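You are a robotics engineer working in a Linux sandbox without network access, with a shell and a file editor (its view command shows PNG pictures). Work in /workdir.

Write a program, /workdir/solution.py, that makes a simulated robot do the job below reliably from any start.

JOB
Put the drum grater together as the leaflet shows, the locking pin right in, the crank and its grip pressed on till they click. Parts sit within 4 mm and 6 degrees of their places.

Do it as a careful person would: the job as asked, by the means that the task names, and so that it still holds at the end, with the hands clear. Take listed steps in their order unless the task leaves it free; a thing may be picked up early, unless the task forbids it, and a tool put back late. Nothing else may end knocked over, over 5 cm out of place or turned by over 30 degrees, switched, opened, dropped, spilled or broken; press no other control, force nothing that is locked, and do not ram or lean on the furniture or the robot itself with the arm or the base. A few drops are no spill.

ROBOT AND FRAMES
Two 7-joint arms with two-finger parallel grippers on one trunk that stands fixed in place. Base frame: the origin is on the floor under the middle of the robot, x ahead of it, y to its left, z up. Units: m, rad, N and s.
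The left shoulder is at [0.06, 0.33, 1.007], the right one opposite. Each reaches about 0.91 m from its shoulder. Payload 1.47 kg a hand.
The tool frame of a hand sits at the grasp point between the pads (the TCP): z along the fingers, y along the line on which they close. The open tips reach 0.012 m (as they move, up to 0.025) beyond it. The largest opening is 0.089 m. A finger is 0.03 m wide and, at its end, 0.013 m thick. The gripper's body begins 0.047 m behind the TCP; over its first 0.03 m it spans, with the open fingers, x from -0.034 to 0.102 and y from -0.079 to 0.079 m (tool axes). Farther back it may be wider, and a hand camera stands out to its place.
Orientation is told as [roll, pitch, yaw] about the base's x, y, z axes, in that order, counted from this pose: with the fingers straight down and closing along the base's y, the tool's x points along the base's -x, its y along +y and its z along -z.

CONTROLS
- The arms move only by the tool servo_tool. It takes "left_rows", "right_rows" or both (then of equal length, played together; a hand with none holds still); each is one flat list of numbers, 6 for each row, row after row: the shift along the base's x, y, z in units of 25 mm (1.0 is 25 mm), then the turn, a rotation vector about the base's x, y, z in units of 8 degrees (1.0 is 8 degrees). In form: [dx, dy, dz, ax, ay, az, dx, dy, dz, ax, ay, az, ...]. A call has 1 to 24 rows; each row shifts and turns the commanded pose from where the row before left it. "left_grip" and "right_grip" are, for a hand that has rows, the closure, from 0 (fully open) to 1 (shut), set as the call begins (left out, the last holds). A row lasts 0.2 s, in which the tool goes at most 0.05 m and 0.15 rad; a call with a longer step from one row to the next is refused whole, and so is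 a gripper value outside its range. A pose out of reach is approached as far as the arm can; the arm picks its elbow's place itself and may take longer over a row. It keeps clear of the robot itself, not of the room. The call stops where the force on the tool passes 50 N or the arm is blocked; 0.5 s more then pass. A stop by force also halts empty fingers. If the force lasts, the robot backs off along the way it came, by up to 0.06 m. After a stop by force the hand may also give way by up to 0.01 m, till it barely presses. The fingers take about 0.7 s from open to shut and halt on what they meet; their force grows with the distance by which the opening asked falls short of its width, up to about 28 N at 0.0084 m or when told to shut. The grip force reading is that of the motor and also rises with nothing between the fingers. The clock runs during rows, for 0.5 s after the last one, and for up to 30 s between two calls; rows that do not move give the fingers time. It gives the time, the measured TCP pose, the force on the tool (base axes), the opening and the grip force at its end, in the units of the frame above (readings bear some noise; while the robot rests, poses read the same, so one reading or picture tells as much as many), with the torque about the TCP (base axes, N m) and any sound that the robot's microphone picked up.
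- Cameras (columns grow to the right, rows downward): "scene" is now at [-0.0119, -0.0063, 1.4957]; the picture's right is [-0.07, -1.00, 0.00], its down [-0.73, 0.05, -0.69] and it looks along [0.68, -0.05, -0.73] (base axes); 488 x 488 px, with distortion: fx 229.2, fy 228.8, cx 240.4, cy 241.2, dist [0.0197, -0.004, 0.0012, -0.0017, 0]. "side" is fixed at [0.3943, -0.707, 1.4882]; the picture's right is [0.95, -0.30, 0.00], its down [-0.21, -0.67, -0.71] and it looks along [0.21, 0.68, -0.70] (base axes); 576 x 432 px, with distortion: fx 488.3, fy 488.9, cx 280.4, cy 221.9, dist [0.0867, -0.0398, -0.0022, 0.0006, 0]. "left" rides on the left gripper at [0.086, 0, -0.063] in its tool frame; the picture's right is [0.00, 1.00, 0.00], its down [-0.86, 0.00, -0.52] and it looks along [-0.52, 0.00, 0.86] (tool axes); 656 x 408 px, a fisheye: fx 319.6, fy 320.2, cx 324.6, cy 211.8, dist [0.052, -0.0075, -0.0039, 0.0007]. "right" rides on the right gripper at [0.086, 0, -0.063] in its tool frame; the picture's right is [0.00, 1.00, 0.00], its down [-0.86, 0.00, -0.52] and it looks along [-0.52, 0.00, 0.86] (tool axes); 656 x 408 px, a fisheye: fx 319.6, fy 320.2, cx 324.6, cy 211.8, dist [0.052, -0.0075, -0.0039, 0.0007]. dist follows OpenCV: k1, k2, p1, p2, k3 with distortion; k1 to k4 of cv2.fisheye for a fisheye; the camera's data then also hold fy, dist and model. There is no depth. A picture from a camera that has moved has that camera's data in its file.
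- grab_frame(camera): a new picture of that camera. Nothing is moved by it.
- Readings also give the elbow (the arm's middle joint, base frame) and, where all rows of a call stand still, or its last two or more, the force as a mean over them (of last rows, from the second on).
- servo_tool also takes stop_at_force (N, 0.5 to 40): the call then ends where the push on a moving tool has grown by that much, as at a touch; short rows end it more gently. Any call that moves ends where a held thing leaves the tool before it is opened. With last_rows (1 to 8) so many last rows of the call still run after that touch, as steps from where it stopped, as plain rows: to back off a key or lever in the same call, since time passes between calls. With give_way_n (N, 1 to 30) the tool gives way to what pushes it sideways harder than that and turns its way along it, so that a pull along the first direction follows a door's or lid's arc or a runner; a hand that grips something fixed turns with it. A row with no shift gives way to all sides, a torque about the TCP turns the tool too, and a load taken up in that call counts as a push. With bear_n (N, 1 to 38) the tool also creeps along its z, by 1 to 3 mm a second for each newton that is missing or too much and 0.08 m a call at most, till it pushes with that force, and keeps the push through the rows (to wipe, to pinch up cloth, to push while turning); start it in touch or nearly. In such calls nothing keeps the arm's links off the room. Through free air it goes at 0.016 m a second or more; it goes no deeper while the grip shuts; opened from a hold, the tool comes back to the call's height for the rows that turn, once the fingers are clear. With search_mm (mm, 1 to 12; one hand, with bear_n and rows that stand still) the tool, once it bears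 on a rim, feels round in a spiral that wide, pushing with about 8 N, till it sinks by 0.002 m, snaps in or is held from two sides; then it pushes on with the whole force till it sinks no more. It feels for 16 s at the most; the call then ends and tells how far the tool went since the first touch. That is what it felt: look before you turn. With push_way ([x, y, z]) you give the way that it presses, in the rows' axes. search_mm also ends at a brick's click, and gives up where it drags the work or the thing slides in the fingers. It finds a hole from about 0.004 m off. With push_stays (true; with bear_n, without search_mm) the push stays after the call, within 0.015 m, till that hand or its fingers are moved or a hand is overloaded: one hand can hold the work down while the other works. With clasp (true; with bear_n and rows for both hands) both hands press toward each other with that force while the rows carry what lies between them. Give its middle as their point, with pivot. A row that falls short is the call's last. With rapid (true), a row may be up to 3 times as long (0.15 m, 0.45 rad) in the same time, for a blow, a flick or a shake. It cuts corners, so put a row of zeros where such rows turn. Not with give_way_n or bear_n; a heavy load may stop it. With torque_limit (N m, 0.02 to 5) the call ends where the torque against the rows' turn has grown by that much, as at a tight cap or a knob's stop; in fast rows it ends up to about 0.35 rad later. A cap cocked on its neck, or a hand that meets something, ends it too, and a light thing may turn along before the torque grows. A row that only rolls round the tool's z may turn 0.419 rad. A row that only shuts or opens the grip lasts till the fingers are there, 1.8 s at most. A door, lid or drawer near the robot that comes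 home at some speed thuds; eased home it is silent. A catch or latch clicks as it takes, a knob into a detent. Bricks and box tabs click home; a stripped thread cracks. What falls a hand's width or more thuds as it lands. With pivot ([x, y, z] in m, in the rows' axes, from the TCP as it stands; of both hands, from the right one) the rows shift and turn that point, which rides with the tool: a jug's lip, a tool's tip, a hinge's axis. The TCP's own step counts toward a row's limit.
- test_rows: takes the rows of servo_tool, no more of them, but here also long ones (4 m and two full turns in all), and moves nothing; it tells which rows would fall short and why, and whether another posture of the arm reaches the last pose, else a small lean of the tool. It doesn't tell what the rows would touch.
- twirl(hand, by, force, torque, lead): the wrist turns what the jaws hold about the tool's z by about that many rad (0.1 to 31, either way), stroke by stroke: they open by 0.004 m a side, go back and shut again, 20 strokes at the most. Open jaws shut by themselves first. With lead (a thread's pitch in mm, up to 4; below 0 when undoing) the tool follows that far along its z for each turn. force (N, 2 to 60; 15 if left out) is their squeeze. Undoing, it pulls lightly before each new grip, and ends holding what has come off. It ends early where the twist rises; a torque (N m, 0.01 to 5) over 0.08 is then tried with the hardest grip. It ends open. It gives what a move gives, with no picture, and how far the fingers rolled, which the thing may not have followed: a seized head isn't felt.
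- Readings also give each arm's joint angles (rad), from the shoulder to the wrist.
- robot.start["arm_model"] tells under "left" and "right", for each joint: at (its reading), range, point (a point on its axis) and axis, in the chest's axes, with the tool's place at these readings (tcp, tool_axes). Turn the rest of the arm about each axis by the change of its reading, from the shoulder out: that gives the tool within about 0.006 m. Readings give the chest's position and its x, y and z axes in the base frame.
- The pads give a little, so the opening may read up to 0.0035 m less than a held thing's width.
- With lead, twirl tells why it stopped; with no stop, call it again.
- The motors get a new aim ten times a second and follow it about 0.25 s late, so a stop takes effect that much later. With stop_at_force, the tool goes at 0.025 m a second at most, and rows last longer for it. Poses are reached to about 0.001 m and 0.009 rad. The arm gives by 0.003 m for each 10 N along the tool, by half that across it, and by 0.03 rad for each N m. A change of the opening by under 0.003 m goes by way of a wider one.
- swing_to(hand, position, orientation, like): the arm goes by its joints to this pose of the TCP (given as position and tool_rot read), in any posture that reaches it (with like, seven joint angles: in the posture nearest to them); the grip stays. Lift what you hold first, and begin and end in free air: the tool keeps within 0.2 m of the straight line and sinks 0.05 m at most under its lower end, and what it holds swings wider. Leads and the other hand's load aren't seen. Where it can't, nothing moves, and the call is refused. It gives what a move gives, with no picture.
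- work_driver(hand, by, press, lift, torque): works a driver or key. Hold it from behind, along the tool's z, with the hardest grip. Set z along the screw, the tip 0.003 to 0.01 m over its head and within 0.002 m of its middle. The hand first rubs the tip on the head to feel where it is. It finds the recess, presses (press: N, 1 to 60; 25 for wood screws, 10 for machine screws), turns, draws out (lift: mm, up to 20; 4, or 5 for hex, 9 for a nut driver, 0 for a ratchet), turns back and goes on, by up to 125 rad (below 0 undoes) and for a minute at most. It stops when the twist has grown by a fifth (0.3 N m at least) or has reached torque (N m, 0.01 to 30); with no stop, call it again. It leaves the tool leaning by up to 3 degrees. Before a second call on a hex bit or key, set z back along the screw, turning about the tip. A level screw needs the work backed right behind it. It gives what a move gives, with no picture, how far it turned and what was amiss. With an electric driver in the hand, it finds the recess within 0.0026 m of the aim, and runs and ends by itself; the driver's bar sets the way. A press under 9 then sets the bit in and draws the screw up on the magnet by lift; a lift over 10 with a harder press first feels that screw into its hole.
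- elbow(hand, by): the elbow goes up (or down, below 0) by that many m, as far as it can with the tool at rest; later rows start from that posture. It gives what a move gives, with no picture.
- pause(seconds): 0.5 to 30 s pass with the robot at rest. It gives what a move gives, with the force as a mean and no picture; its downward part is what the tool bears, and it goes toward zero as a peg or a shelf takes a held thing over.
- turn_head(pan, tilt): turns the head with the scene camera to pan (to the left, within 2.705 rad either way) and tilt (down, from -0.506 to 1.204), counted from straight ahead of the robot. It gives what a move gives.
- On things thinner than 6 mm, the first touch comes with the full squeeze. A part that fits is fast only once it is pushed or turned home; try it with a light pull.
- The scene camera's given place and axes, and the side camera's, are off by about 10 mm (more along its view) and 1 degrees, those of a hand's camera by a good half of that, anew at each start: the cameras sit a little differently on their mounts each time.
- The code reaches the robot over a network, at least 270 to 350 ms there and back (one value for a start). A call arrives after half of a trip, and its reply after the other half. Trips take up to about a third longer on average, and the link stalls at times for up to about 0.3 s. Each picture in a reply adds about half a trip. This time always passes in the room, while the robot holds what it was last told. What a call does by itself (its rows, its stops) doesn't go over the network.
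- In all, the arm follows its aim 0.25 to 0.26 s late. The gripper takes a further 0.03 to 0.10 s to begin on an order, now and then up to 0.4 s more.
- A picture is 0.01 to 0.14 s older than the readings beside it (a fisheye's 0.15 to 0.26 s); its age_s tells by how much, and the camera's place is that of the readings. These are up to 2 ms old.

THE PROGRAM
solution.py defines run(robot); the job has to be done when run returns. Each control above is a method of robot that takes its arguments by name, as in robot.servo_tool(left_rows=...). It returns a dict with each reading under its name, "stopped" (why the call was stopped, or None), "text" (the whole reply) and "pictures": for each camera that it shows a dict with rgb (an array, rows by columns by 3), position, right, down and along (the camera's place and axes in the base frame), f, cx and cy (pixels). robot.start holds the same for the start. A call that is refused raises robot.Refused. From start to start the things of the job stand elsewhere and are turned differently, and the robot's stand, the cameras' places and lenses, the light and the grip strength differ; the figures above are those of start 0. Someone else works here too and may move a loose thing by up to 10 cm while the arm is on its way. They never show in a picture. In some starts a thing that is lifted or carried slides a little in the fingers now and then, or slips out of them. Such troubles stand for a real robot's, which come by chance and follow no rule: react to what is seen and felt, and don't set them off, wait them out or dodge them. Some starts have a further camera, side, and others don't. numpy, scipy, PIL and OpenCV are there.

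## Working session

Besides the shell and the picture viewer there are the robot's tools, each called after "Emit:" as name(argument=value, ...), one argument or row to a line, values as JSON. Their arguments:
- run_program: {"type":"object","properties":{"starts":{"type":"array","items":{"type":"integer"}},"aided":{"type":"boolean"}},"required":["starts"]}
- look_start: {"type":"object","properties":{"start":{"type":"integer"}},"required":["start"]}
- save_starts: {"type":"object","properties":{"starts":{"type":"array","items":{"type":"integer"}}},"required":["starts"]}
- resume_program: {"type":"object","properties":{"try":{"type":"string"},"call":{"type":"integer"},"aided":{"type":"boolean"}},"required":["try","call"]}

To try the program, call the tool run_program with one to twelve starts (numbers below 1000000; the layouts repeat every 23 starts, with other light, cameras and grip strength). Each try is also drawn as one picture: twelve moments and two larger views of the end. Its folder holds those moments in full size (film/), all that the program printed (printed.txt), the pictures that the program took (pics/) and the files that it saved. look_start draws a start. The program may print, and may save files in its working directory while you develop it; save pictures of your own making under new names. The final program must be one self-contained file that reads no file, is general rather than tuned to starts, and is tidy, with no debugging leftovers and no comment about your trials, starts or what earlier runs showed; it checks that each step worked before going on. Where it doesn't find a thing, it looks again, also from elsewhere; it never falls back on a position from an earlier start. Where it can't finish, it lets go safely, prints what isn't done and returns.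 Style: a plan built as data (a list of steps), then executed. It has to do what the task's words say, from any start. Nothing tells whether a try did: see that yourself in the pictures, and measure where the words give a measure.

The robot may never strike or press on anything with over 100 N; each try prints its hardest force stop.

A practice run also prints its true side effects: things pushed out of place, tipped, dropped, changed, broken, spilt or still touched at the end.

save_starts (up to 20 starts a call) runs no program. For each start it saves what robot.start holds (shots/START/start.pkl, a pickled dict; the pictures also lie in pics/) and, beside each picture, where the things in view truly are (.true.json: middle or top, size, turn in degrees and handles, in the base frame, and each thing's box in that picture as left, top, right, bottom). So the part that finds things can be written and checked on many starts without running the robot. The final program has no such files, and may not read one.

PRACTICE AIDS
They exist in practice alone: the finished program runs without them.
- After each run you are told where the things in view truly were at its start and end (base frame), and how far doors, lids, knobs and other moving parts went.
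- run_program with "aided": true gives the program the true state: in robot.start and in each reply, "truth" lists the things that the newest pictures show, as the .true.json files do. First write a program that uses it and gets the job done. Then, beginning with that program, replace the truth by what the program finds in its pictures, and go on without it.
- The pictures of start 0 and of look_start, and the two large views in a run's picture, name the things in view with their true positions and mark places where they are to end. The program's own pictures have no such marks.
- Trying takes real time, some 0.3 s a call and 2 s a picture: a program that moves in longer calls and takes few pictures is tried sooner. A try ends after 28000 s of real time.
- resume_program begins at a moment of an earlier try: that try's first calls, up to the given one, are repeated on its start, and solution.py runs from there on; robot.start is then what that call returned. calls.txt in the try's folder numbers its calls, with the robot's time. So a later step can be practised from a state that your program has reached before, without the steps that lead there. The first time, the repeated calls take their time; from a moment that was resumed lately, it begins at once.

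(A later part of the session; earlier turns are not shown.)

```bash
cd /workdir; cat > tab.py <<'E'
import json,glob
allv={}
for s in range(23):
    d={}
    for f in glob.glob(f'shots/{s}/pics/*.true.json'):
        for t in json.load(open(f))['things']: d[t['name']]=t
    allv[s]=d
names=sorted({n for d in allv.values() for n in d})
for n in names:
    print(n)
    for s in range(23):
        t=allv[s].get(n)
        if t: print('  ',s,t['centre'],t['size'],t['yaw'],t['tilt'],t['foot_top_z'],{k:v for k,v in t.items() if k not in('name','centre','size','yaw','tilt','foot_top_z','box')} or '')
E
python3 tab.py
python3 -c "
from PIL import Image
ims=[Image.open(f'shots/{s}/pics/000_side.png') for s in range(23)]
for k in range(2):
    W=Image.new('RGB',(576*3,432*4))
    for i,im in enumerate(ims[k*12:k*12+12]): W.paste(im,((i%3)*576,(i//3)*432))
    W.save(f'pics/sides{k}.png')
"
```

```text
catch tub
   0 [0.842, 0.344, 0.769] [0.056, 0.108, 0.05] 4.0 0 [0.744, 0.794] 
   1 [0.847, 0.262, 0.769] [0.056, 0.108, 0.05] -2.0 0 [0.744, 0.794] 
   2 [0.727, 0.29, 0.769] [0.056, 0.108, 0.05] -176.0 0 [0.744, 0.794] 
   3 [0.742, 0.234, 0.769] [0.056, 0.108, 0.05] -51.0 0 [0.744, 0.794] 
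   4 [0.788, 0.0, 0.765] [0.056, 0.108, 0.05] 154.0 0 [0.74, 0.79] 
   5 [0.689, 0.229, 0.769] [0.056, 0.108, 0.05] -169.0 0 [0.744, 0.794] 
   6 [0.731, 0.387, 0.769] [0.056, 0.108, 0.05] 160.0 0 [0.744, 0.794] 
   7 [0.514, 0.222, 0.769] [0.056, 0.108, 0.05] -150.0 0 [0.744, 0.794] 
   8 [0.691, 0.242, 0.769] [0.056, 0.108, 0.05] -175.0 0 [0.744, 0.794] 
   9 [0.761, 0.392, 0.769] [0.056, 0.108, 0.05] -123.0 0 [0.744, 0.794] 
   10 [0.779, 0.046, 0.765] [0.056, 0.108, 0.05] 152.0 0 [0.74, 0.79] 
   11 [0.677, 0.314, 0.769] [0.056, 0.108, 0.05] -35.0 0 [0.744, 0.794] 
   12 [0.766, 0.262, 0.769] [0.056, 0.108, 0.05] -9.0 0 [0.744, 0.794] 
   13 [0.747, 0.265, 0.769] [0.056, 0.108, 0.05] 163.0 0 [0.744, 0.794] 
   14 [0.718, 0.12, 0.765] [0.056, 0.108, 0.05] 80.0 0 [0.74, 0.79] 
   15 [0.756, 0.353, 0.769] [0.056, 0.108, 0.05] -177.0 0 [0.744, 0.794] 
   16 [0.724, 0.412, 0.769] [0.056, 0.108, 0.05] -175.0 0 [0.744, 0.794] 
   17 [0.731, 0.124, 0.765] [0.056, 0.108, 0.05] 138.0 0 [0.74, 0.79] 
   18 [0.766, -0.009, 0.765] [0.056, 0.108, 0.05] -63.0 0 [0.74, 0.79] 
   19 [0.745, 0.263, 0.769] [0.056, 0.108, 0.05] -173.0 0 [0.744, 0.794] 
   20 [0.783, 0.295, 0.769] [0.056, 0.108, 0.05] -12.0 0 [0.744, 0.794] 
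   21 [0.704, 0.339, 0.769] [0.056, 0.108, 0.05] 153.0 0 [0.744, 0.794] 
   22 [0.744, 0.24, 0.769] [0.056, 0.108, 0.05] 57.0 0 [0.744, 0.794] 
crank grip
   0 [0.598, -0.381, 0.756] [0.023, 0.023, 0.038] 76.0 90 [0.744, 0.767] 
   1 [0.627, -0.508, 0.756] [0.023, 0.023, 0.038] 96.0 90 [0.744, 0.767] 
   2 [0.528, -0.43, 0.756] [0.023, 0.023, 0.038] 90.0 90 [0.744, 0.767] 
   3 [0.546, -0.461, 0.756] [0.023, 0.023, 0.038] 95.0 90 [0.744, 0.767] 
   4 [0.525, -0.458, 0.756] [0.023, 0.023, 0.038] 85.0 90 [0.744, 0.767] 
   5 [0.502, -0.395, 0.756] [0.023, 0.023, 0.038] 90.0 90 [0.744, 0.767] 
   6 [0.475, -0.301, 0.756] [0.023, 0.023, 0.038] 92.0 90 [0.744, 0.767] 
   7 [0.551, -0.456, 0.756] [0.023, 0.023, 0.038] 68.0 90 [0.744, 0.767] 
   8 [0.54, -0.419, 0.756] [0.023, 0.023, 0.038] 96.0 90 [0.744, 0.767] 
   9 [0.57, -0.384, 0.756] [0.023, 0.023, 0.038] 82.0 90 [0.744, 0.767] 
   10 [0.495, -0.418, 0.756] [0.023, 0.023, 0.038] 96.0 90 [0.744, 0.767] 
   11 [0.477, -0.465, 0.756] [0.023, 0.023, 0.038] 89.0 90 [0.744, 0.767] 
   12 [0.508, -0.462, 0.756] [0.023, 0.023, 0.038] 87.0 90 [0.744, 0.767] 
   13 [0.566, -0.545, 0.756] [0.023, 0.023, 0.038] 102.0 90 [0.744, 0.767] 
   14 [0.557, -0.43, 0.756] [0.023, 0.023, 0.038] 104.0 90 [0.744, 0.767] 
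   15 [0.58, -0.274, 0.756] [0.023, 0.023, 0.038] 90.0 90 [0.744, 0.767] 
   16 [0.465, -0.303, 0.756] [0.023, 0.023, 0.038] 92.0 90 [0.744, 0.767] 
   17 [0.506, -0.297, 0.756] [0.023, 0.023, 0.038] 99.0 90 [0.744, 0.767] 
   18 [0.48, -0.424, 0.756] [0.023, 0.023, 0.038] 89.0 90 [0.744, 0.767] 
   19 [0.548, -0.5, 0.756] [0.023, 0.023, 0.038] 95.0 90 [0.744, 0.767] 
   20 [0.537, -0.332, 0.756] [0.023, 0.023, 0.038] 97.0 90 [0.744, 0.767] 
   21 [0.484, -0.402, 0.756] [0.023, 0.023, 0.038] 94.0 90 [0.744, 0.767] 
   22 [0.546, -0.538, 0.756] [0.023, 0.023, 0.038] 100.0 90 [0.744, 0.767] 
crank tray
   2 [0.643, -0.371, 0.746] [0.26, 0.34, 0.012] -91.0 0 [0.74, 0.752] 
   3 [0.655, -0.389, 0.746] [0.26, 0.34, 0.012] -84.0 0 [0.74, 0.752] 
   4 [0.645, -0.408, 0.746] [0.26, 0.34, 0.012] -95.0 0 [0.74, 0.752] 
   5 [0.616, -0.332, 0.746] [0.26, 0.34, 0.012] -89.0 0 [0.74, 0.752] 
   6 [0.587, -0.236, 0.746] [0.26, 0.34, 0.012] -88.0 0 [0.74, 0.752] 
   8 [0.646, -0.344, 0.746] [0.26, 0.34, 0.012] -82.0 0 [0.74, 0.752] 
   10 [0.607, -0.353, 0.746] [0.26, 0.34, 0.012] -88.0 0 [0.74, 0.752] 
   11 [0.593, -0.407, 0.746] [0.26, 0.34, 0.012] -91.0 0 [0.74, 0.752] 
   12 [0.624, -0.403, 0.746] [0.26, 0.34, 0.012] -91.0 0 [0.74, 0.752] 
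   13 [0.664, -0.46, 0.746] [0.26, 0.34, 0.012] -77.0 0 [0.74, 0.752] 
   14 [0.66, -0.351, 0.746] [0.26, 0.34, 0.012] -80.0 0 [0.74, 0.752] 
   16 [0.579, -0.239, 0.746] [0.26, 0.34, 0.012] -88.0 0 [0.74, 0.752] 
   17 [0.619, -0.232, 0.746] [0.26, 0.34, 0.012] -88.0 0 [0.74, 0.752] 
   18 [0.595, -0.364, 0.746] [0.26, 0.34, 0.012] -90.0 0 [0.74, 0.752] 
   20 [0.653, -0.274, 0.746] [0.26, 0.34, 0.012] -91.0 0 [0.74, 0.752] 
   21 [0.592, -0.331, 0.746] [0.26, 0.34, 0.012] -84.0 0 [0.74, 0.752] 
   22 [0.647, -0.457, 0.746] [0.26, 0.34, 0.012] -79.0 0 [0.74, 0.752] 
drum tray
   0 [0.706, 0.309, 0.746] [0.26, 0.34, 0.012] -85.0 0 [0.74, 0.752] 
   1 [0.759, 0.209, 0.746] [0.26, 0.34, 0.012] -97.0 0 [0.74, 0.752] 
   3 [0.648, 0.255, 0.746] [0.26, 0.34, 0.012] -97.0 0 [0.74, 0.752] 
   4 [0.639, 0.202, 0.746] [0.26, 0.34, 0.012] -96.0 0 [0.74, 0.752] 
   5 [0.582, 0.222, 0.746] [0.26, 0.34, 0.012] -89.0 0 [0.74, 0.752] 
   6 [0.605, 0.343, 0.746] [0.26, 0.34, 0.012] -93.0 0 [0.74, 0.752] 
   7 [0.624, 0.214, 0.746] [0.26, 0.34, 0.012] -90.0 0 [0.74, 0.752] 
   8 [0.631, 0.293, 0.746] [0.26, 0.34, 0.012] -89.0 0 [0.74, 0.752] 
   9 [0.678, 0.316, 0.746] [0.26, 0.34, 0.012] -89.0 0 [0.74, 0.752] 
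   10 [0.605, 0.213, 0.746] [0.26, 0.34, 0.012] -83.0 0 [0.74, 0.752] 
   11 [0.587, 0.251, 0.746] [0.26, 0.34, 0.012] -97.0 0 [0.74, 0.752] 
   12 [0.66, 0.257, 0.746] [0.26, 0.34, 0.012] -76.0 0 [0.74, 0.752] 
   14 [0.65, 0.293, 0.746] [0.26, 0.34, 0.012] -89.0 0 [0.74, 0.752] 
   15 [0.678, 0.385, 0.746] [0.26, 0.34, 0.012] -89.0 0 [0.74, 0.752] 
   16 [0.62, 0.408, 0.746] [0.26, 0.34, 0.012] -90.0 0 [0.74, 0.752] 
   17 [0.589, 0.347, 0.746] [0.26, 0.34, 0.012] -91.0 0 [0.74, 0.752] 
   18 [0.603, 0.234, 0.746] [0.26, 0.34, 0.012] -87.0 0 [0.74, 0.752] 
   20 [0.648, 0.34, 0.746] [0.26, 0.34, 0.012] -79.0 0 [0.74, 0.752] 
   21 [0.613, 0.29, 0.746] [0.26, 0.34, 0.012] -98.0 0 [0.74, 0.752] 
   22 [0.659, 0.185, 0.746] [0.26, 0.34, 0.012] -88.0 0 [0.74, 0.752] 
feed hopper
   0 [0.784, -0.294, 0.761] [0.092, 0.058, 0.034] -68.0 0 [0.744, 0.778] 
   1 [0.757, -0.359, 0.761] [0.092, 0.058, 0.034] 83.0 0 [0.744, 0.778] 
   2 [0.678, -0.276, 0.761] [0.092, 0.058, 0.034] 174.0 0 [0.744, 0.778] 
   3 [0.739, -0.293, 0.761] [0.092, 0.058, 0.034] 129.0 0 [0.744, 0.778] 
   4 [0.681, -0.407, 0.761] [0.092, 0.058, 0.034] 173.0 0 [0.744, 0.778] 
   5 [0.664, -0.406, 0.761] [0.092, 0.058, 0.034] 6.0 0 [0.744, 0.778] 
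   6 [0.588, -0.191, 0.761] [0.092, 0.058, 0.034] -88.0 0 [0.744, 0.778] 
   7 [0.792, -0.088, 0.757] [0.092, 0.058, 0.034] 79.0 0 [0.74, 0.774] 
   8 [0.753, -0.389, 0.761] [0.092, 0.058, 0.034] 15.0 0 [0.744, 0.778] 
   9 [0.799, -0.115, 0.757] [0.092, 0.058, 0.034] 34.0 0 [0.74, 0.774] 
   10 [0.569, -0.433, 0.761] [0.092, 0.058, 0.034] -179.0 0 [0.744, 0.778] 
   11 [0.703, -0.018, 0.757] [0.092, 0.058, 0.034] -150.0 0 [0.74, 0.774] 
   12 [0.741, -0.142, 0.757] [0.092, 0.058, 0.034] -68.0 0 [0.74, 0.774] 
   13 [0.72, -0.377, 0.761] [0.092, 0.058, 0.034] 174.0 0 [0.744, 0.778] 
   14 [0.825, -0.074, 0.757] [0.092, 0.058, 0.034] 34.0 0 [0.74, 0.774] 
   15 [0.825, -0.231, 0.761] [0.092, 0.058, 0.034] -54.0 0 [0.744, 0.778] 
   16 [0.606, -0.293, 0.761] [0.092, 0.058, 0.034] 102.0 0 [0.744, 0.778] 
   17 [0.754, -0.02, 0.757] [0.092, 0.058, 0.034] 110.0 0 [0.74, 0.774] 
   18 [0.772, -0.149, 0.757] [0.092, 0.058, 0.034] 122.0 0 [0.74, 0.774] 
   19 [0.797, -0.161, 0.757] [0.092, 0.058, 0.034] -2.0 0 [0.74, 0.774] 
   20 [0.643, -0.435, 0.757] [0.092, 0.058, 0.034] 86.0 0 [0.74, 0.774] 
   21 [0.647, -0.353, 0.761] [0.092, 0.058, 0.034] -134.0 0 [0.744, 0.778] 
   22 [0.722, -0.231, 0.757] [0.092, 0.058, 0.034] 174.0 0 [0.74, 0.774] 
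food pusher
   0 [0.722, -0.416, 0.785] [0.035, 0.035, 0.082] -79.0 0 [0.744, 0.826] 
   1 [0.85, -0.359, 0.785] [0.035, 0.035, 0.082] -21.0 0 [0.744, 0.826] 
   2 [0.78, -0.418, 0.785] [0.035, 0.035, 0.082] -11.0 0 [0.744, 0.826] 
   3 [0.496, -0.148, 0.781] [0.035, 0.035, 0.082] -70.0 0 [0.74, 0.822] 
   4 [0.742, -0.507, 0.785] [0.035, 0.035, 0.082] -10.0 0 [0.744, 0.826] 
   5 [0.503, -0.531, 0.781] [0.035, 0.035, 0.082] -128.0 0 [0.74, 0.822] 
   6 [0.522, -0.302, 0.785] [0.035, 0.035, 0.082] -14.0 0 [0.744, 0.826] 
   7 [0.612, -0.312, 0.785] [0.035, 0.035, 0.082] -39.0 0 [0.744, 0.826] 
   8 [0.585, -0.388, 0.785] [0.035, 0.035, 0.082] -96.0 0 [0.744, 0.826] 
   9 [0.659, -0.141, 0.781] [0.035, 0.035, 0.082] -122.0 0 [0.74, 0.822] 
   10 [0.585, -0.533, 0.781] [0.035, 0.035, 0.082] -33.0 0 [0.74, 0.822] 
   11 [0.667, -0.178, 0.781] [0.035, 0.035, 0.082] 128.0 0 [0.74, 0.822] 
   12 [0.59, -0.446, 0.785] [0.035, 0.035, 0.082] 97.0 0 [0.744, 0.826] 
   13 [0.661, -0.484, 0.785] [0.035, 0.035, 0.082] 115.0 0 [0.744, 0.826] 
   14 [0.498, -0.084, 0.781] [0.035, 0.035, 0.082] 61.0 0 [0.74, 0.822] 
   15 [0.733, -0.322, 0.785] [0.035, 0.035, 0.082] -177.0 0 [0.744, 0.826] 
   16 [0.695, -0.283, 0.785] [0.035, 0.035, 0.082] -50.0 0 [0.744, 0.826] 
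   17 [0.411, -0.107, 0.781] [0.035, 0.035, 0.082] 122.0 0 [0.74, 0.822] 
   18 [0.628, -0.323, 0.785] [0.035, 0.035, 0.082] -132.0 0 [0.744, 0.826] 
   19 [0.626, -0.268, 0.781] [0.035, 0.035, 0.082] -148.0 0 [0.74, 0.822] 
   20 [0.742, -0.316, 0.785] [0.035, 0.035, 0.082] 150.0 0 [0.744, 0.826] 
   21 [0.549, -0.433, 0.785] [0.035, 0.035, 0.082] 127.0 0 [0.744, 0.826] 
   22 [0.678, -0.485, 0.785] [0.035, 0.035, 0.082] -79.0 0 [0.744, 0.826] 
grater column
   0 [0.527, -0.045, 0.788] [0.03, 0.03, 0.096] 9.0 0 [0.74, 0.836] 
   1 [0.649, 0.372, 0.788] [0.03, 0.03, 0.096] -101.0 0 [0.74, 0.836] 
   2 [0.583, 0.273, 0.792] [0.03, 0.03, 0.096] -102.0 0 [0.744, 0.84] 
   3 [0.488, 0.023, 0.788] [0.03, 0.03, 0.096] -42.0 0 [0.74, 0.836] 
   4 [0.491, 0.181, 0.792] [0.03, 0.03, 0.096] 171.0 0 [0.744, 0.84] 
   5 [0.804, 0.206, 0.788] [0.03, 0.03, 0.096] 162.0 0 [0.74, 0.836] 
   6 [0.584, 0.158, 0.788] [0.03, 0.03, 0.096] 142.0 0 [0.74, 0.836] 
   7 [0.69, -0.132, 0.788] [0.03, 0.03, 0.096] -81.0 0 [0.74, 0.836] 
   8 [0.53, 0.128, 0.788] [0.03, 0.03, 0.096] 163.0 0 [0.74, 0.836] 
   9 [0.58, 0.116, 0.788] [0.03, 0.03, 0.096] 21.0 0 [0.74, 0.836] 
   10 [0.722, 0.177, 0.792] [0.03, 0.03, 0.096] 97.0 0 [0.744, 0.84] 
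   11 [0.463, 0.363, 0.792] [0.03, 0.03, 0.096] 161.0 0 [0.744, 0.84] 
   12 [0.546, 0.238, 0.792] [0.03, 0.03, 0.096] -9.0 0 [0.744, 0.84] 
   13 [0.639, 0.298, 0.792] [0.03, 0.03, 0.096] -96.0 0 [0.744, 0.84] 
   14 [0.574, 0.324, 0.792] [0.03, 0.03, 0.096] 101.0 0 [0.744, 0.84] 
   15 [0.537, 0.018, 0.788] [0.03, 0.03, 0.096] -74.0 0 [0.74, 0.836] 
   16 [0.501, 0.118, 0.788] [0.03, 0.03, 0.096] -63.0 0 [0.74, 0.836] 
   17 [0.403, 0.413, 0.788] [0.03, 0.03, 0.096] -2.0 0 [0.74, 0.836] 
   18 [0.544, 0.081, 0.788] [0.03, 0.03, 0.096] -92.0 0 [0.74, 0.836] 
   19 [0.476, -0.088, 0.788] [0.03, 0.03, 0.096] 4.0 0 [0.74, 0.836] 
   20 [0.565, 0.305, 0.792] [0.03, 0.03, 0.096] 15.0 0 [0.744, 0.84] 
   21 [0.474, 0.308, 0.792] [0.03, 0.03, 0.096] -145.0 0 [0.744, 0.84] 
   22 [0.578, -0.015, 0.788] [0.03, 0.03, 0.096] -162.0 0 [0.74, 0.836] 
grater crank
   0 [0.641, -0.292, 0.756] [0.085, 0.023, 0.046] -13.0 90 [0.744, 0.767] 
   1 [0.639, -0.409, 0.756] [0.085, 0.023, 0.046] 5.0 90 [0.744, 0.767] 
   2 [0.549, -0.333, 0.756] [0.085, 0.023, 0.046] -1.0 90 [0.744, 0.767] 
   3 [0.557, -0.362, 0.756] [0.085, 0.023, 0.046] 6.0 90 [0.744, 0.767] 
   4 [0.554, -0.363, 0.756] [0.085, 0.023, 0.046] -5.0 90 [0.744, 0.767] 
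   5 [0.521, -0.298, 0.756] [0.085, 0.023, 0.046] 1.0 90 [0.744, 0.767] 
   6 [0.492, -0.203, 0.756] [0.085, 0.023, 0.046] 2.0 90 [0.744, 0.767] 
   7 [0.607, -0.374, 0.756] [0.085, 0.023, 0.046] -22.0 90 [0.744, 0.767] 
   8 [0.547, -0.32, 0.756] [0.085, 0.023, 0.046] 8.0 90 [0.744, 0.767] 
   9 [0.602, -0.29, 0.756] [0.085, 0.023, 0.046] -6.0 90 [0.744, 0.767] 
   10 [0.511, -0.32, 0.756] [0.085, 0.023, 0.046] 2.0 90 [0.744, 0.767] 
   11 [0.5, -0.368, 0.756] [0.085, 0.023, 0.046] -1.0 90 [0.744, 0.767] 
   12 [0.53, -0.365, 0.756] [0.085, 0.023, 0.046] -1.0 90 [0.744, 0.767] 
   13 [0.564, -0.446, 0.756] [0.085, 0.023, 0.046] 13.0 90 [0.744, 0.767] 
   14 [0.561, -0.331, 0.756] [0.085, 0.023, 0.046] 10.0 90 [0.744, 0.767] 
   15 [0.601, -0.177, 0.756] [0.085, 0.023, 0.046] 0.0 90 [0.744, 0.767] 
   16 [0.483, -0.205, 0.756] [0.085, 0.023, 0.046] 2.0 90 [0.744, 0.767] 
   17 [0.523, -0.2, 0.756] [0.085, 0.023, 0.046] 2.0 90 [0.744, 0.767] 
   18 [0.501, -0.327, 0.756] [0.085, 0.023, 0.046] 0.0 90 [0.744, 0.767] 
   19 [0.57, -0.403, 0.756] [0.085, 0.023, 0.046] 0.0 90 [0.744, 0.767] 
   20 [0.56, -0.235, 0.756] [0.085, 0.023, 0.046] -1.0 90 [0.744, 0.767] 
   21 [0.494, -0.304, 0.756] [0.085, 0.023, 0.046] 6.0 90 [0.744, 0.767] 
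   22 [0.547, -0.439, 0.756] [0.085, 0.023, 0.046] 11.0 90 [0.744, 0.767] 
grater drum
   0 [0.691, 0.313, 0.767] [0.046, 0.046, 0.135] 96.0 90 [0.744, 0.79] 
   1 [0.745, 0.216, 0.767] [0.046, 0.046, 0.135] 80.0 90 [0.744, 0.79] 
   2 [0.641, 0.274, 0.767] [0.046, 0.046, 0.135] 60.0 90 [0.744, 0.79] 
   3 [0.634, 0.263, 0.767] [0.046, 0.046, 0.135] 82.0 90 [0.744, 0.79] 
   4 [0.625, 0.209, 0.767] [0.046, 0.046, 0.135] 53.0 90 [0.744, 0.79] 
   5 [0.567, 0.228, 0.767] [0.046, 0.046, 0.135] 90.0 90 [0.744, 0.79] 
   6 [0.59, 0.35, 0.767] [0.046, 0.046, 0.135] 87.0 90 [0.744, 0.79] 
   7 [0.609, 0.22, 0.767] [0.046, 0.046, 0.135] 80.0 90 [0.744, 0.79] 
   8 [0.616, 0.299, 0.767] [0.046, 0.046, 0.135] 88.0 90 [0.744, 0.79] 
   9 [0.663, 0.321, 0.767] [0.046, 0.046, 0.135] 89.0 90 [0.744, 0.79] 
   10 [0.589, 0.216, 0.767] [0.046, 0.046, 0.135] 113.0 90 [0.744, 0.79] 
   11 [0.572, 0.258, 0.767] [0.046, 0.046, 0.135] 3.0 90 [0.744, 0.79] 
   12 [0.644, 0.258, 0.767] [0.046, 0.046, 0.135] 74.0 90 [0.744, 0.79] 
   13 [0.626, 0.193, 0.767] [0.046, 0.046, 0.135] 103.0 90 [0.744, 0.79] 
   14 [0.635, 0.298, 0.767] [0.046, 0.046, 0.135] 59.0 90 [0.744, 0.79] 
   15 [0.663, 0.39, 0.767] [0.046, 0.046, 0.135] 89.0 90 [0.744, 0.79] 
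   16 [0.605, 0.414, 0.767] [0.046, 0.046, 0.135] 89.0 90 [0.744, 0.79] 
   17 [0.574, 0.352, 0.767] [0.046, 0.046, 0.135] 83.0 90 [0.744, 0.79] 
   18 [0.587, 0.238, 0.767] [0.046, 0.046, 0.135] 88.0 90 [0.744, 0.79] 
   19 [0.651, 0.199, 0.767] [0.046, 0.046, 0.135] 98.0 90 [0.744, 0.79] 
   20 [0.633, 0.343, 0.767] [0.046, 0.046, 0.135] 82.0 90 [0.744, 0.79] 
   21 [0.599, 0.298, 0.767] [0.046, 0.046, 0.135] 46.0 90 [0.744, 0.79] 
   22 [0.644, 0.19, 0.767] [0.046, 0.046, 0.135] 90.0 90 [0.744, 0.79] 
grater foot
   0 [0.693, -0.039, 0.762] [0.2, 0.13, 0.044] 167.0 0 [0.74, 0.784] 
   1 [0.626, -0.083, 0.762] [0.2, 0.13, 0.044] 85.0 0 [0.74, 0.784] 
   2 [0.641, -0.062, 0.762] [0.2, 0.13, 0.044] 74.0 0 [0.74, 0.784] 
   3 [0.703, -0.081, 0.762] [0.2, 0.13, 0.044] -37.0 0 [0.74, 0.784] 
   4 [0.627, -0.129, 0.762] [0.2, 0.13, 0.044] -83.0 0 [0.74, 0.784] 
   5 [0.53, -0.045, 0.762] [0.2, 0.13, 0.044] 118.0 0 [0.74, 0.784] 
   6 [0.562, 0.014, 0.762] [0.2, 0.13, 0.044] -14.0 0 [0.74, 0.784] 
   7 [0.553, -0.119, 0.762] [0.2, 0.13, 0.044] 80.0 0 [0.74, 0.784] 
   8 [0.744, -0.014, 0.762] [0.2, 0.13, 0.044] -132.0 0 [0.74, 0.784] 
   9 [0.609, -0.004, 0.762] [0.2, 0.13, 0.044] -172.0 0 [0.74, 0.784] 
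   10 [0.608, -0.128, 0.762] [0.2, 0.13, 0.044] 178.0 0 [0.74, 0.784] 
   11 [0.5, -0.023, 0.762] [0.2, 0.13, 0.044] -81.0 0 [0.74, 0.784] 
   12 [0.57, -0.101, 0.762] [0.2, 0.13, 0.044] -99.0 0 [0.74, 0.784] 
   13 [0.591, -0.107, 0.762] [0.2, 0.13, 0.044] 150.0 0 [0.74, 0.784] 
   14 [0.669, -0.046, 0.762] [0.2, 0.13, 0.044] -80.0 0 [0.74, 0.784] 
   15 [0.729, 0.124, 0.762] [0.2, 0.13, 0.044] -38.0 0 [0.74, 0.784] 
   16 [0.717, 0.124, 0.762] [0.2, 0.13, 0.044] 12.0 0 [0.74, 0.784] 
   17 [0.519, 0.04, 0.762] [0.2, 0.13, 0.044] -169.0 0 [0.74, 0.784] 
   18 [0.474, -0.067, 0.762] [0.2, 0.13, 0.044] -89.0 0 [0.74, 0.784] 
   19 [0.601, -0.088, 0.762] [0.2, 0.13, 0.044] -102.0 0 [0.74, 0.784] 
   20 [0.646, 0.032, 0.762] [0.2, 0.13, 0.044] 110.0 0 [0.74, 0.784] 
   21 [0.543, -0.004, 0.762] [0.2, 0.13, 0.044] 119.0 0 [0.74, 0.784] 
   22 [0.768, -0.069, 0.762] [0.2, 0.13, 0.044] 21.0 0 [0.74, 0.784] 
grater housing
   0 [0.872, 0.075, 0.8] [0.088, 0.058, 0.12] 72.0 0 [0.74, 0.86] 
   1 [0.854, -0.061, 0.8] [0.088, 0.058, 0.12] -34.0 0 [0.74, 0.86] 
   2 [0.818, -0.033, 0.8] [0.088, 0.058, 0.12] -120.0 0 [0.74, 0.86] 
   3 [0.767, -0.542, 0.8] [0.088, 0.058, 0.12] 71.0 0 [0.74, 0.86] 
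   4 [0.784, -0.141, 0.8] [0.088, 0.058, 0.12] 162.0 0 [0.74, 0.86] 
   5 [0.716, -0.174, 0.8] [0.088, 0.058, 0.12] 73.0 0 [0.74, 0.86] 
   6 [0.647, -0.316, 0.804] [0.088, 0.058, 0.12] 132.0 0 [0.744, 0.864] 
   7 [0.752, -0.43, 0.804] [0.088, 0.058, 0.12] 6.0 0 [0.744, 0.864] 
   8 [0.658, -0.435, 0.804] [0.088, 0.058, 0.12] -82.0 0 [0.744, 0.864] 
   9 [0.868, -0.002, 0.8] [0.088, 0.058, 0.12] 84.0 0 [0.74, 0.86] 
   10 [0.724, -0.423, 0.804] [0.088, 0.058, 0.12] -32.0 0 [0.744, 0.864] 
   11 [0.628, -0.358, 0.804] [0.088, 0.058, 0.12] -145.0 0 [0.744, 0.864] 
   12 [0.732, 0.004, 0.8] [0.088, 0.058, 0.12] -50.0 0 [0.74, 0.86] 
   13 [0.77, -0.146, 0.8] [0.088, 0.058, 0.12] 88.0 0 [0.74, 0.86] 
   14 [0.783, -0.41, 0.804] [0.088, 0.058, 0.12] 62.0 0 [0.744, 0.864] 
   15 [0.795, -0.056, 0.8] [0.088, 0.058, 0.12] 15.0 0 [0.74, 0.86] 
   16 [0.729, -0.045, 0.8] [0.088, 0.058, 0.12] -24.0 0 [0.74, 0.86] 
   17 [0.759, -0.155, 0.804] [0.088, 0.058, 0.12] -170.0 0 [0.744, 0.864] 
   18 [0.603, -0.198, 0.8] [0.088, 0.058, 0.12] 70.0 0 [0.74, 0.86] 
   19 [0.785, -0.34, 0.804] [0.088, 0.058, 0.12] -75.0 0 [0.744, 0.864] 
   20 [0.79, -0.194, 0.804] [0.088, 0.058, 0.12] -133.0 0 [0.744, 0.864] 
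   21 [0.705, 0.0, 0.8] [0.088, 0.058, 0.12] 79.0 0 [0.74, 0.86] 
   22 [0.517, -0.153, 0.8] [0.088, 0.058, 0.12] 10.0 0 [0.74, 0.86] 
locking pin
   0 [0.621, 0.226, 0.752] [0.015, 0.015, 0.082] -85.0 90 [0.744, 0.759] 
   1 [0.658, 0.146, 0.752] [0.015, 0.015, 0.082] -98.0 90 [0.744, 0.759] 
   2 [0.553, 0.205, 0.752] [0.015, 0.015, 0.082] -98.0 90 [0.744, 0.759] 
   3 [0.548, 0.192, 0.752] [0.015, 0.015, 0.082] -97.0 90 [0.744, 0.759] 
   4 [0.54, 0.137, 0.752] [0.015, 0.015, 0.082] -96.0 90 [0.744, 0.759] 
   5 [0.491, 0.146, 0.752] [0.015, 0.015, 0.082] -89.0 90 [0.744, 0.759] 
   6 [0.509, 0.273, 0.752] [0.015, 0.015, 0.082] -93.0 90 [0.744, 0.759] 
   7 [0.532, 0.139, 0.752] [0.015, 0.015, 0.082] -90.0 90 [0.744, 0.759] 
   8 [0.54, 0.217, 0.752] [0.015, 0.015, 0.082] -89.0 90 [0.744, 0.759] 
   9 [0.587, 0.239, 0.752] [0.015, 0.015, 0.082] -89.0 90 [0.744, 0.759] 
   10 [0.522, 0.127, 0.752] [0.015, 0.015, 0.082] -83.0 90 [0.744, 0.759] 
   11 [0.486, 0.187, 0.752] [0.015, 0.015, 0.082] -97.0 90 [0.744, 0.759] 
   12 [0.589, 0.161, 0.752] [0.015, 0.015, 0.082] -76.0 90 [0.744, 0.759] 
   13 [0.555, 0.108, 0.752] [0.015, 0.015, 0.082] -86.0 90 [0.744, 0.759] 
   14 [0.559, 0.217, 0.752] [0.015, 0.015, 0.082] -89.0 90 [0.744, 0.759] 
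   15 [0.587, 0.309, 0.752] [0.015, 0.015, 0.082] -89.0 90 [0.744, 0.759] 
   16 [0.527, 0.334, 0.752] [0.015, 0.015, 0.082] -90.0 90 [0.744, 0.759] 
   17 [0.495, 0.273, 0.752] [0.015, 0.015, 0.082] -91.0 90 [0.744, 0.759] 
   18 [0.515, 0.153, 0.752] [0.015, 0.015, 0.082] -87.0 90 [0.744, 0.759] 
   19 [0.588, 0.107, 0.752] [0.015, 0.015, 0.082] -80.0 90 [0.744, 0.759] 
   20 [0.573, 0.249, 0.752] [0.015, 0.015, 0.082] -79.0 90 [0.744, 0.759] 
   21 [0.511, 0.229, 0.752] [0.015, 0.015, 0.082] -98.0 90 [0.744, 0.759] 
   22 [0.57, 0.106, 0.752] [0.015, 0.015, 0.082] -88.0 90 [0.744, 0.759] 
processor work bowl
   13 [0.1, 0.61, 0.961] [0.219, 0.179, 0.161] -90.0 0 [0.88, 1.041] {'handles': [[0.1, 0.51, 0.976]]}
red napkinTraceback (most recent call last):
  File "/workdir/tab.py", line 13, in <module>
    if t: print('  ',s,t['centre'],t['size'],t['yaw'],t['tilt'],t['foot_top_z'],{k:v for k,v in t.items() if k not in('name','centre','size','yaw','tilt','foot_top_z','box')} or '')
                                   ~^^^^^^^^
KeyError: 'size'
```

View /workdir/pics/sides0.png

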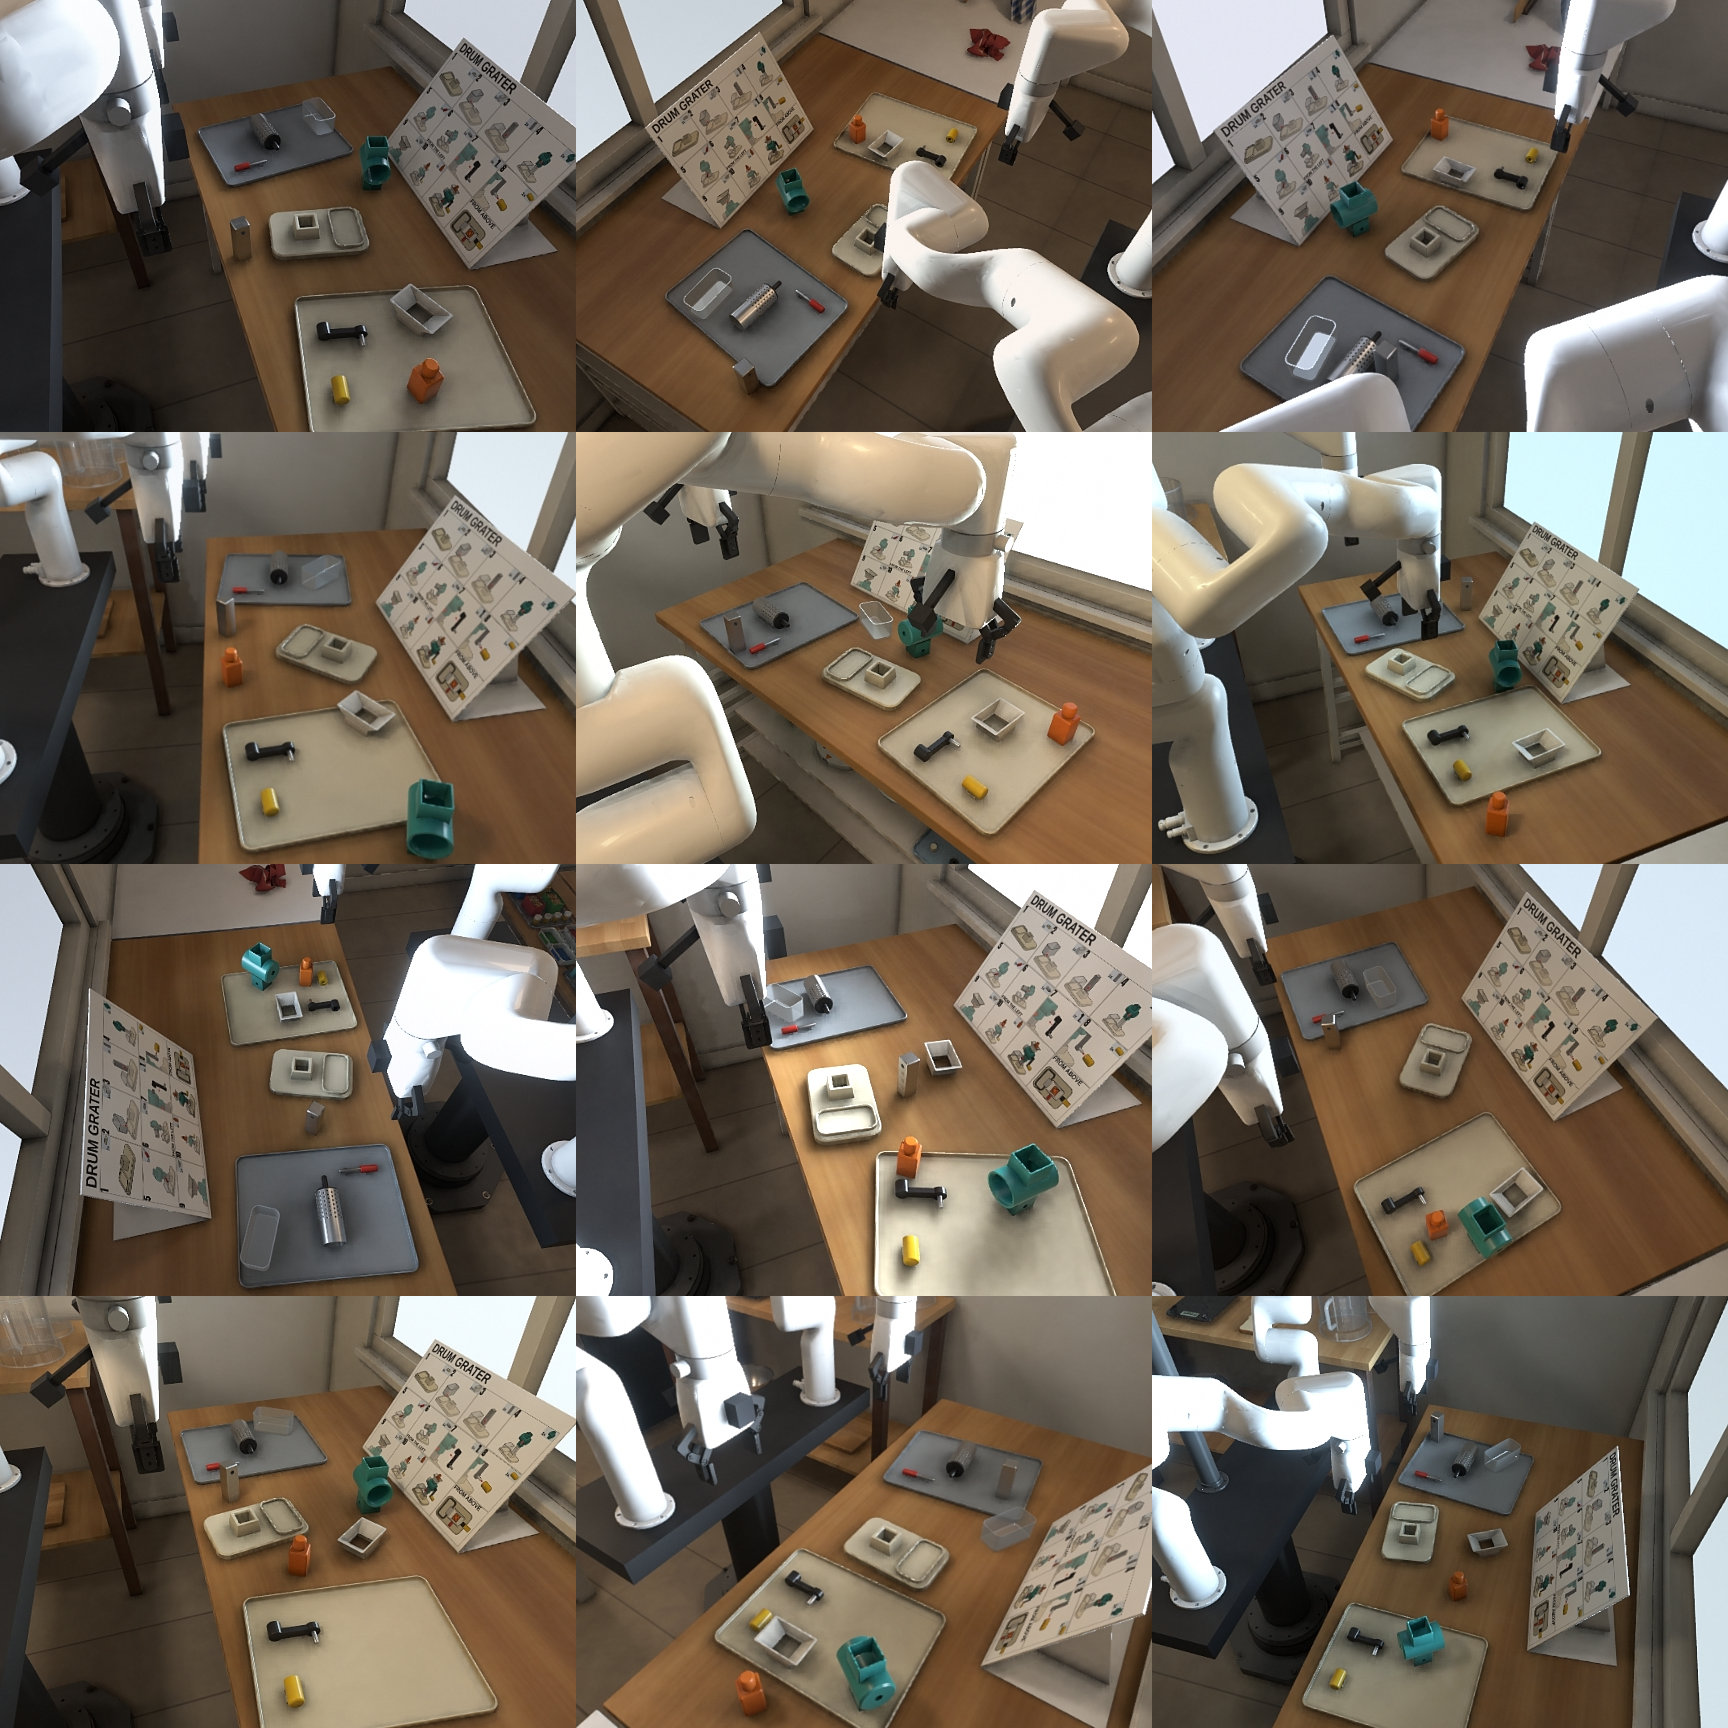

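```bash
cd /workdir; mkdir -p dev; cat > dev/cam.py <<'E'
import numpy as np, json, cv2
def loadcam(png):
    c=json.load(open(png.replace('.png','.json')))
    for k in('position','right','down','along','dist'): c[k]=np.array(c[k],float)
    c['rgb']=cv2.imread(png)[:,:,::-1].copy()
    return c
def camR(c): return np.array([c['right'],c['down'],c['along']])
def project(c,P):
    P=np.asarray(P,float); q=(P-c['position'])@camR(c).T
    d=c['dist']
    if c['model']=='fisheye':
        r=np.hypot(q[...,0],q[...,1])+1e-12; th=np.arctan2(r,q[...,2]); t2=th*th
        s=th*(1+t2*(d[0]+t2*(d[1]+t2*(d[2]+t2*d[3]))))/r
        x,y=q[...,0]*s,q[...,1]*s
    else:
        a,b=q[...,0]/q[...,2],q[...,1]/q[...,2]; r2=a*a+b*b
        k=1+r2*(d[0]+r2*(d[1]+r2*d[4]))
        x=a*k+2*d[2]*a*b+d[3]*(r2+2*a*a); y=b*k+d[2]*(r2+2*b*b)+2*d[3]*a*b
    return np.stack([x*c['f']+c['cx'],y*c['fy']+c['cy']],-1)
def rays(c,uv):
    uv=np.asarray(uv,float).reshape(-1,1,2)
    K=np.array([[c['f'],0,c['cx']],[0,c['fy'],c['cy']],[0,0,1]])
    if c['model']=='fisheye': n=cv2.fisheye.undistortPoints(uv,K,c['dist'])
    else: n=cv2.undistortPoints(uv,K,c['dist'])
    n=n.reshape(-1,2); v=np.c_[n,np.ones(len(n))]@camR(c)
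    return v/np.linalg.norm(v,axis=1)[:,None]
def hit(c,uv,z):
    v=rays(c,uv); return c['position']+v*((z-c['position'][2])/v[:,2])[:,None]
def tri(obs):
    A=np.zeros((3,3));b=np.zeros(3)
    for c,uv in obs:
        v=rays(c,uv)[0]; M=np.eye(3)-np.outer(v,v); A+=M; b+=M@c['position']
    return np.linalg.solve(A,b)
E
python3 -c "
import sys; sys.path.insert(0,'dev')
from cam import *
a=loadcam('shots/0/pics/000_side.png'); b=loadcam('shots/0/pics/000_scene.png')
print(tri([(a,(462,39)),(b,(186,140))]))
print(hit(a,[(388,143),(473,268)],0.745))
print(hit(b,[(188,201),(272,201)],0.745))
"
```

```text
[1.08219039 0.16973955 1.02804681]
[[ 0.97444351  0.21004015  0.745     ]
 [ 0.94337053 -0.22037718  0.745     ]]
[[ 1.01097302  0.20556796  0.745     ]
 [ 0.98033887 -0.24588479  0.745     ]]
```

```bash
cd /workdir; cat > dev/mlib.py <<'E'
import numpy as np, pickle
from scipy.spatial.transform import Rotation as Rot
R0=np.diag([-1.,1.,-1.])
def rpy(r,p,y): return Rot.from_euler('xyz',[r,p,y]).as_matrix()@R0
def D(*a): return [np.radians(x) for x in a]
class Bot:
    def __init__(s,robot):
        s.r=robot; s.last=robot.start
    def pose(s,h):
        return np.array(s.last[h+'_position']), rpy(*s.last[h+'_tool_rot'])
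    def rows(s,p0,Ra,p1,Rb,v=0.045,w=0.14):
        rv=Rot.from_matrix(Rb@Ra.T).as_rotvec(); d=p1-p0
        n=max(1,int(np.ceil(max(np.linalg.norm(d)/v,np.linalg.norm(rv)/w))))
        return [list(d/n/0.025)+list(rv/n/np.radians(8))]*n
    def move(s,h,p=None,R=None,grip=None,v=0.045,w=0.14,**kw):
        p0,Ra=s.pose(h); p=p0 if p is None else np.array(p,float); R=Ra if R is None else R
        rows=s.rows(p0,Ra,p,R,v,w)
        while rows:
            a={h+'_rows':[float(x) for r in rows[:24] for x in r]}; rows=rows[24:]
            if grip is not None: a[h+'_grip']=grip
            s.last=s.r.servo_tool(**a,**kw)
            if s.last['stopped']: print('stopped',s.last['stopped']); break
        p1,R1=s.pose(h)
        print(h,'at',p1,'err',np.round(p1-p,4),np.round(np.degrees(Rot.from_matrix(R1@R.T).magnitude()),2),'q',s.last[h+'_joint angles'],'F',s.last[h+'_ft_force'],'w',s.last[h+'_grip_width'],'t',s.last['time'])
        return s.last
    def snap(s,c):
        return s.r.grab_frame(camera=c)
E
cat > dev/e1.py <<'E'
def run(robot):
    b=Bot(robot)
    R=rpy(*D(0,-38,0))
    r=b.move('left',[0.5,0.3,1.1])
    print(r['text']); print(r.keys(), r['pictures'].keys())
    for cam in [(0.76,0,0.99),(0.88,0.11,1.0),(0.88,-0.02,1.0),(0.88,-0.15,1.0),(0.84,-0.15,0.92),(0.82,-0.02,0.93),(0.82,0.11,0.93)]:
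        p=np.array(cam)-R@np.array([0.086,0,-0.063])
        b.move('right',p,R)
        r=b.snap('right')
    print(r['text'])
E
cat dev/mlib.py dev/e1.py > solution.py
```

```text
(no output)
```

Emit:
run_program(
  starts=[0],
  aided=true,
)

```text
start 0: the program ran to its end; ended at 17 s after 15 calls; force stops 0; side effects: none; picture: runs/003_start0/film.png
truly, at the start (base frame, m): grater foot middle [0.693, -0.039, 0.762], turned 167.0 degrees; catch tub middle [0.842, 0.344, 0.769], turned 4.0 degrees; grater column middle [0.527, -0.045, 0.788], turned 9.0 degrees; grater housing middle [0.872, 0.075, 0.8], turned 72.0 degrees; locking pin middle [0.621, 0.226, 0.752], turned -85.0 degrees; grater drum middle [0.691, 0.313, 0.767], turned 96.0 degrees; feed hopper middle [0.784, -0.294, 0.761], turned -68.0 degrees; food pusher middle [0.722, -0.416, 0.785], turned -79.0 degrees; grater crank middle [0.641, -0.292, 0.756], turned -13.0 degrees; crank grip middle [0.598, -0.381, 0.756], turned 76.0 degrees; drum tray middle [0.706, 0.309, 0.746], turned -85.0 degrees
truly, at the end (base frame, m): grater foot middle [0.693, -0.039, 0.762], turned 167.0 degrees; catch tub middle [0.842, 0.344, 0.769], turned 4.0 degrees; grater column middle [0.527, -0.045, 0.788], turned 9.0 degrees; grater housing middle [0.872, 0.075, 0.8], turned 72.0 degrees; locking pin middle [0.621, 0.226, 0.752], turned -85.0 degrees; grater drum middle [0.691, 0.313, 0.767], turned 96.0 degrees; feed hopper middle [0.784, -0.294, 0.761], turned -68.0 degrees; food pusher middle [0.722, -0.416, 0.785], turned -79.0 degrees; grater crank middle [0.641, -0.292, 0.756], turned -13.0 degrees; crank grip middle [0.598, -0.381, 0.756], turned 76.0 degrees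; grater leaflet middle [1.044, -0.02, 0.873], turned -93.0 degrees; drum tray middle [0.706, 0.309, 0.746], turned -85.0 degrees; crank tray middle [0.724, -0.35, 0.746], turned -103.0 degrees
 q [0.555, -0.138, -0.447, 1.792, -0.058, 1.473, -3.025] F [-0.3, 0.7, -0.5] w 0.0889 t 1.5
time: 1.5
left_position: [0.4998, 0.3001, 1.1006]
left_tool_rot: [-0.002, 0.0, 0.0]
left_ft_force: [-0.3, 0.7, -0.5]
left_ft_torque: [0.01, 0.02, -0.03]
left_grip_width: 0.0889
left_finger_force: 0.1
left_joint angles: [0.555, -0.138, -0.447, 1.792, -0.058, 1.473, -3.025]
left_elbow: [0.0779, 0.3447, 1.3033]
right_position: [0.3816, -0.2622, 1.0921]
right_tool_rot: [0.001, -0.002, 0.0]
right_ft_force: [0.1, 0.3, -0.1]
right_ft_torque: [0.01, -0.03, 0.0]
right_grip_width: 0.0887
right_finger_force: 0.0
right_joint angles: [1.297, -0.761, -0.703, 2.124, -0.466, 1.637, -2.429]
right_elbow: [0.0461, -0.5046, 1.2474]
left joints allow a turn about the tool's z of: [0.0, -6.109]
chest position: [0.0001, -0.0, 1.0069]
chest axes: [[1.0, 0.0, 0.0], [0.0, 1.0, 0.0001], [0.0, -0.0001, 1.0]]
head pan, tilt: [-0.07, 0.815]
dict_keys(['stopped', 'text', 'time', 'left_position', 'left_tool_rot', 'left_ft_force', 'left_ft_torque', 'left_grip_width', 'left_finger_force', 'left_joint angles', 'left_elbow', 'right_position', 'right_tool_rot', 'right_ft_force', 'right_ft_torque', 'right_grip_width', 'right_finger_force', 'right_joint angles', 'right_elbow', "left joints allow a turn about the tool's z of", 'chest position', 'chest axes', 'head pan, tilt', 'truth', 'pictures']) dict_keys([])
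right at [ 0.8236 -0.0229  1.0005] err [-0.043  -0.0229  0.0072] 3.11 q [0.572, 1.204, -0.724, 0.377, 0.459, 1.073, -2.766] F [-0.1, 0.0, 0.0] w 0.0887 t 5.5
right at [ 0.8234 -0.0237  1.0014] err [-0.1632 -0.1337 -0.0019] 3.17 q [0.572, 1.201, -0.724, 0.377, 0.459, 1.077, -2.768] F [-0.4, 0.0, 0.9] w 0.0887 t 7.3
right at [ 0.8236 -0.0235  1.0006] err [-0.163  -0.0035 -0.0027] 3.12 q [0.592, 1.166, -0.681, 0.452, 0.408, 1.038, -2.772] F [1.0, 1.1, -0.3] w 0.0887 t 9.1
right at [ 0.8245 -0.0249  1.0001] err [-0.1621  0.1251 -0.0032] 3.11 q [0.579, 1.178, -0.675, 0.426, 0.407, 1.047, -2.768] F [0.3, -0.3, 0.6] w 0.0887 t 10.8
right at [ 0.8351 -0.0384  0.9935] err [-0.1115  0.1116  0.0702] 2.54 q [0.513, 1.237, -0.654, 0.319, 0.408, 1.061, -2.775] F [-0.4, 0.2, 0.8] w 0.0887 t 12.6
right at [ 0.8365 -0.0399  0.9915] err [-0.0901 -0.0199  0.0582] 2.54 q [0.529, 1.216, -0.654, 0.37, 0.408, 1.035, -2.784] F [-0.7, -0.5, -0.2] w 0.0887 t 14.3
right at [ 0.8358 -0.0381  0.9906] err [-0.0908 -0.1481  0.0573] 2.54 q [0.55, 1.175, -0.597, 0.456, 0.342, 0.993, -2.782] F [0.4, 0.1, 0.7] w 0.0887 t 16.0
taken
```

```bash
cd /workdir; ls -R runs/003_start0 | head -60; cat runs/003_start0/calls.txt | cut -c1-200
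```

```text
runs/003_start0:
calls.txt
film
film.png
pics
printed.txt
solution.py

runs/003_start0/film:
00_0s.png
01_0s.png
02_6s.png
03_6s.png
04_6s.png
05_11s.png
06_11s.png
07_17s.png
08_17s.png
09_17s.png
10_17s.png
11_17s.png

runs/003_start0/pics:
000_left.json
000_left.png
000_right.json
000_right.png
000_scene.json
000_scene.png
000_side.json
000_side.png
004_right.json
004_right.png
006_right.json
006_right.png
008_right.json
008_right.png
011_right.json
011_right.png
013_right.json
013_right.png
015_right.json
015_right.png
017_right.json
017_right.png
1 1.5 s servo_tool
2 5.5 s servo_tool
3 6.0 s grab_frame
4 7.3 s servo_tool
5 7.7 s grab_frame
6 9.1 s servo_tool
7 9.5 s grab_frame
8 10.8 s servo_tool
9 11.2 s grab_frame
10 12.6 s servo_tool
11 13.0 s grab_frame
12 14.3 s servo_tool
13 14.7 s grab_frame
14 16.0 s servo_tool
15 16.4 s grab_frame
```

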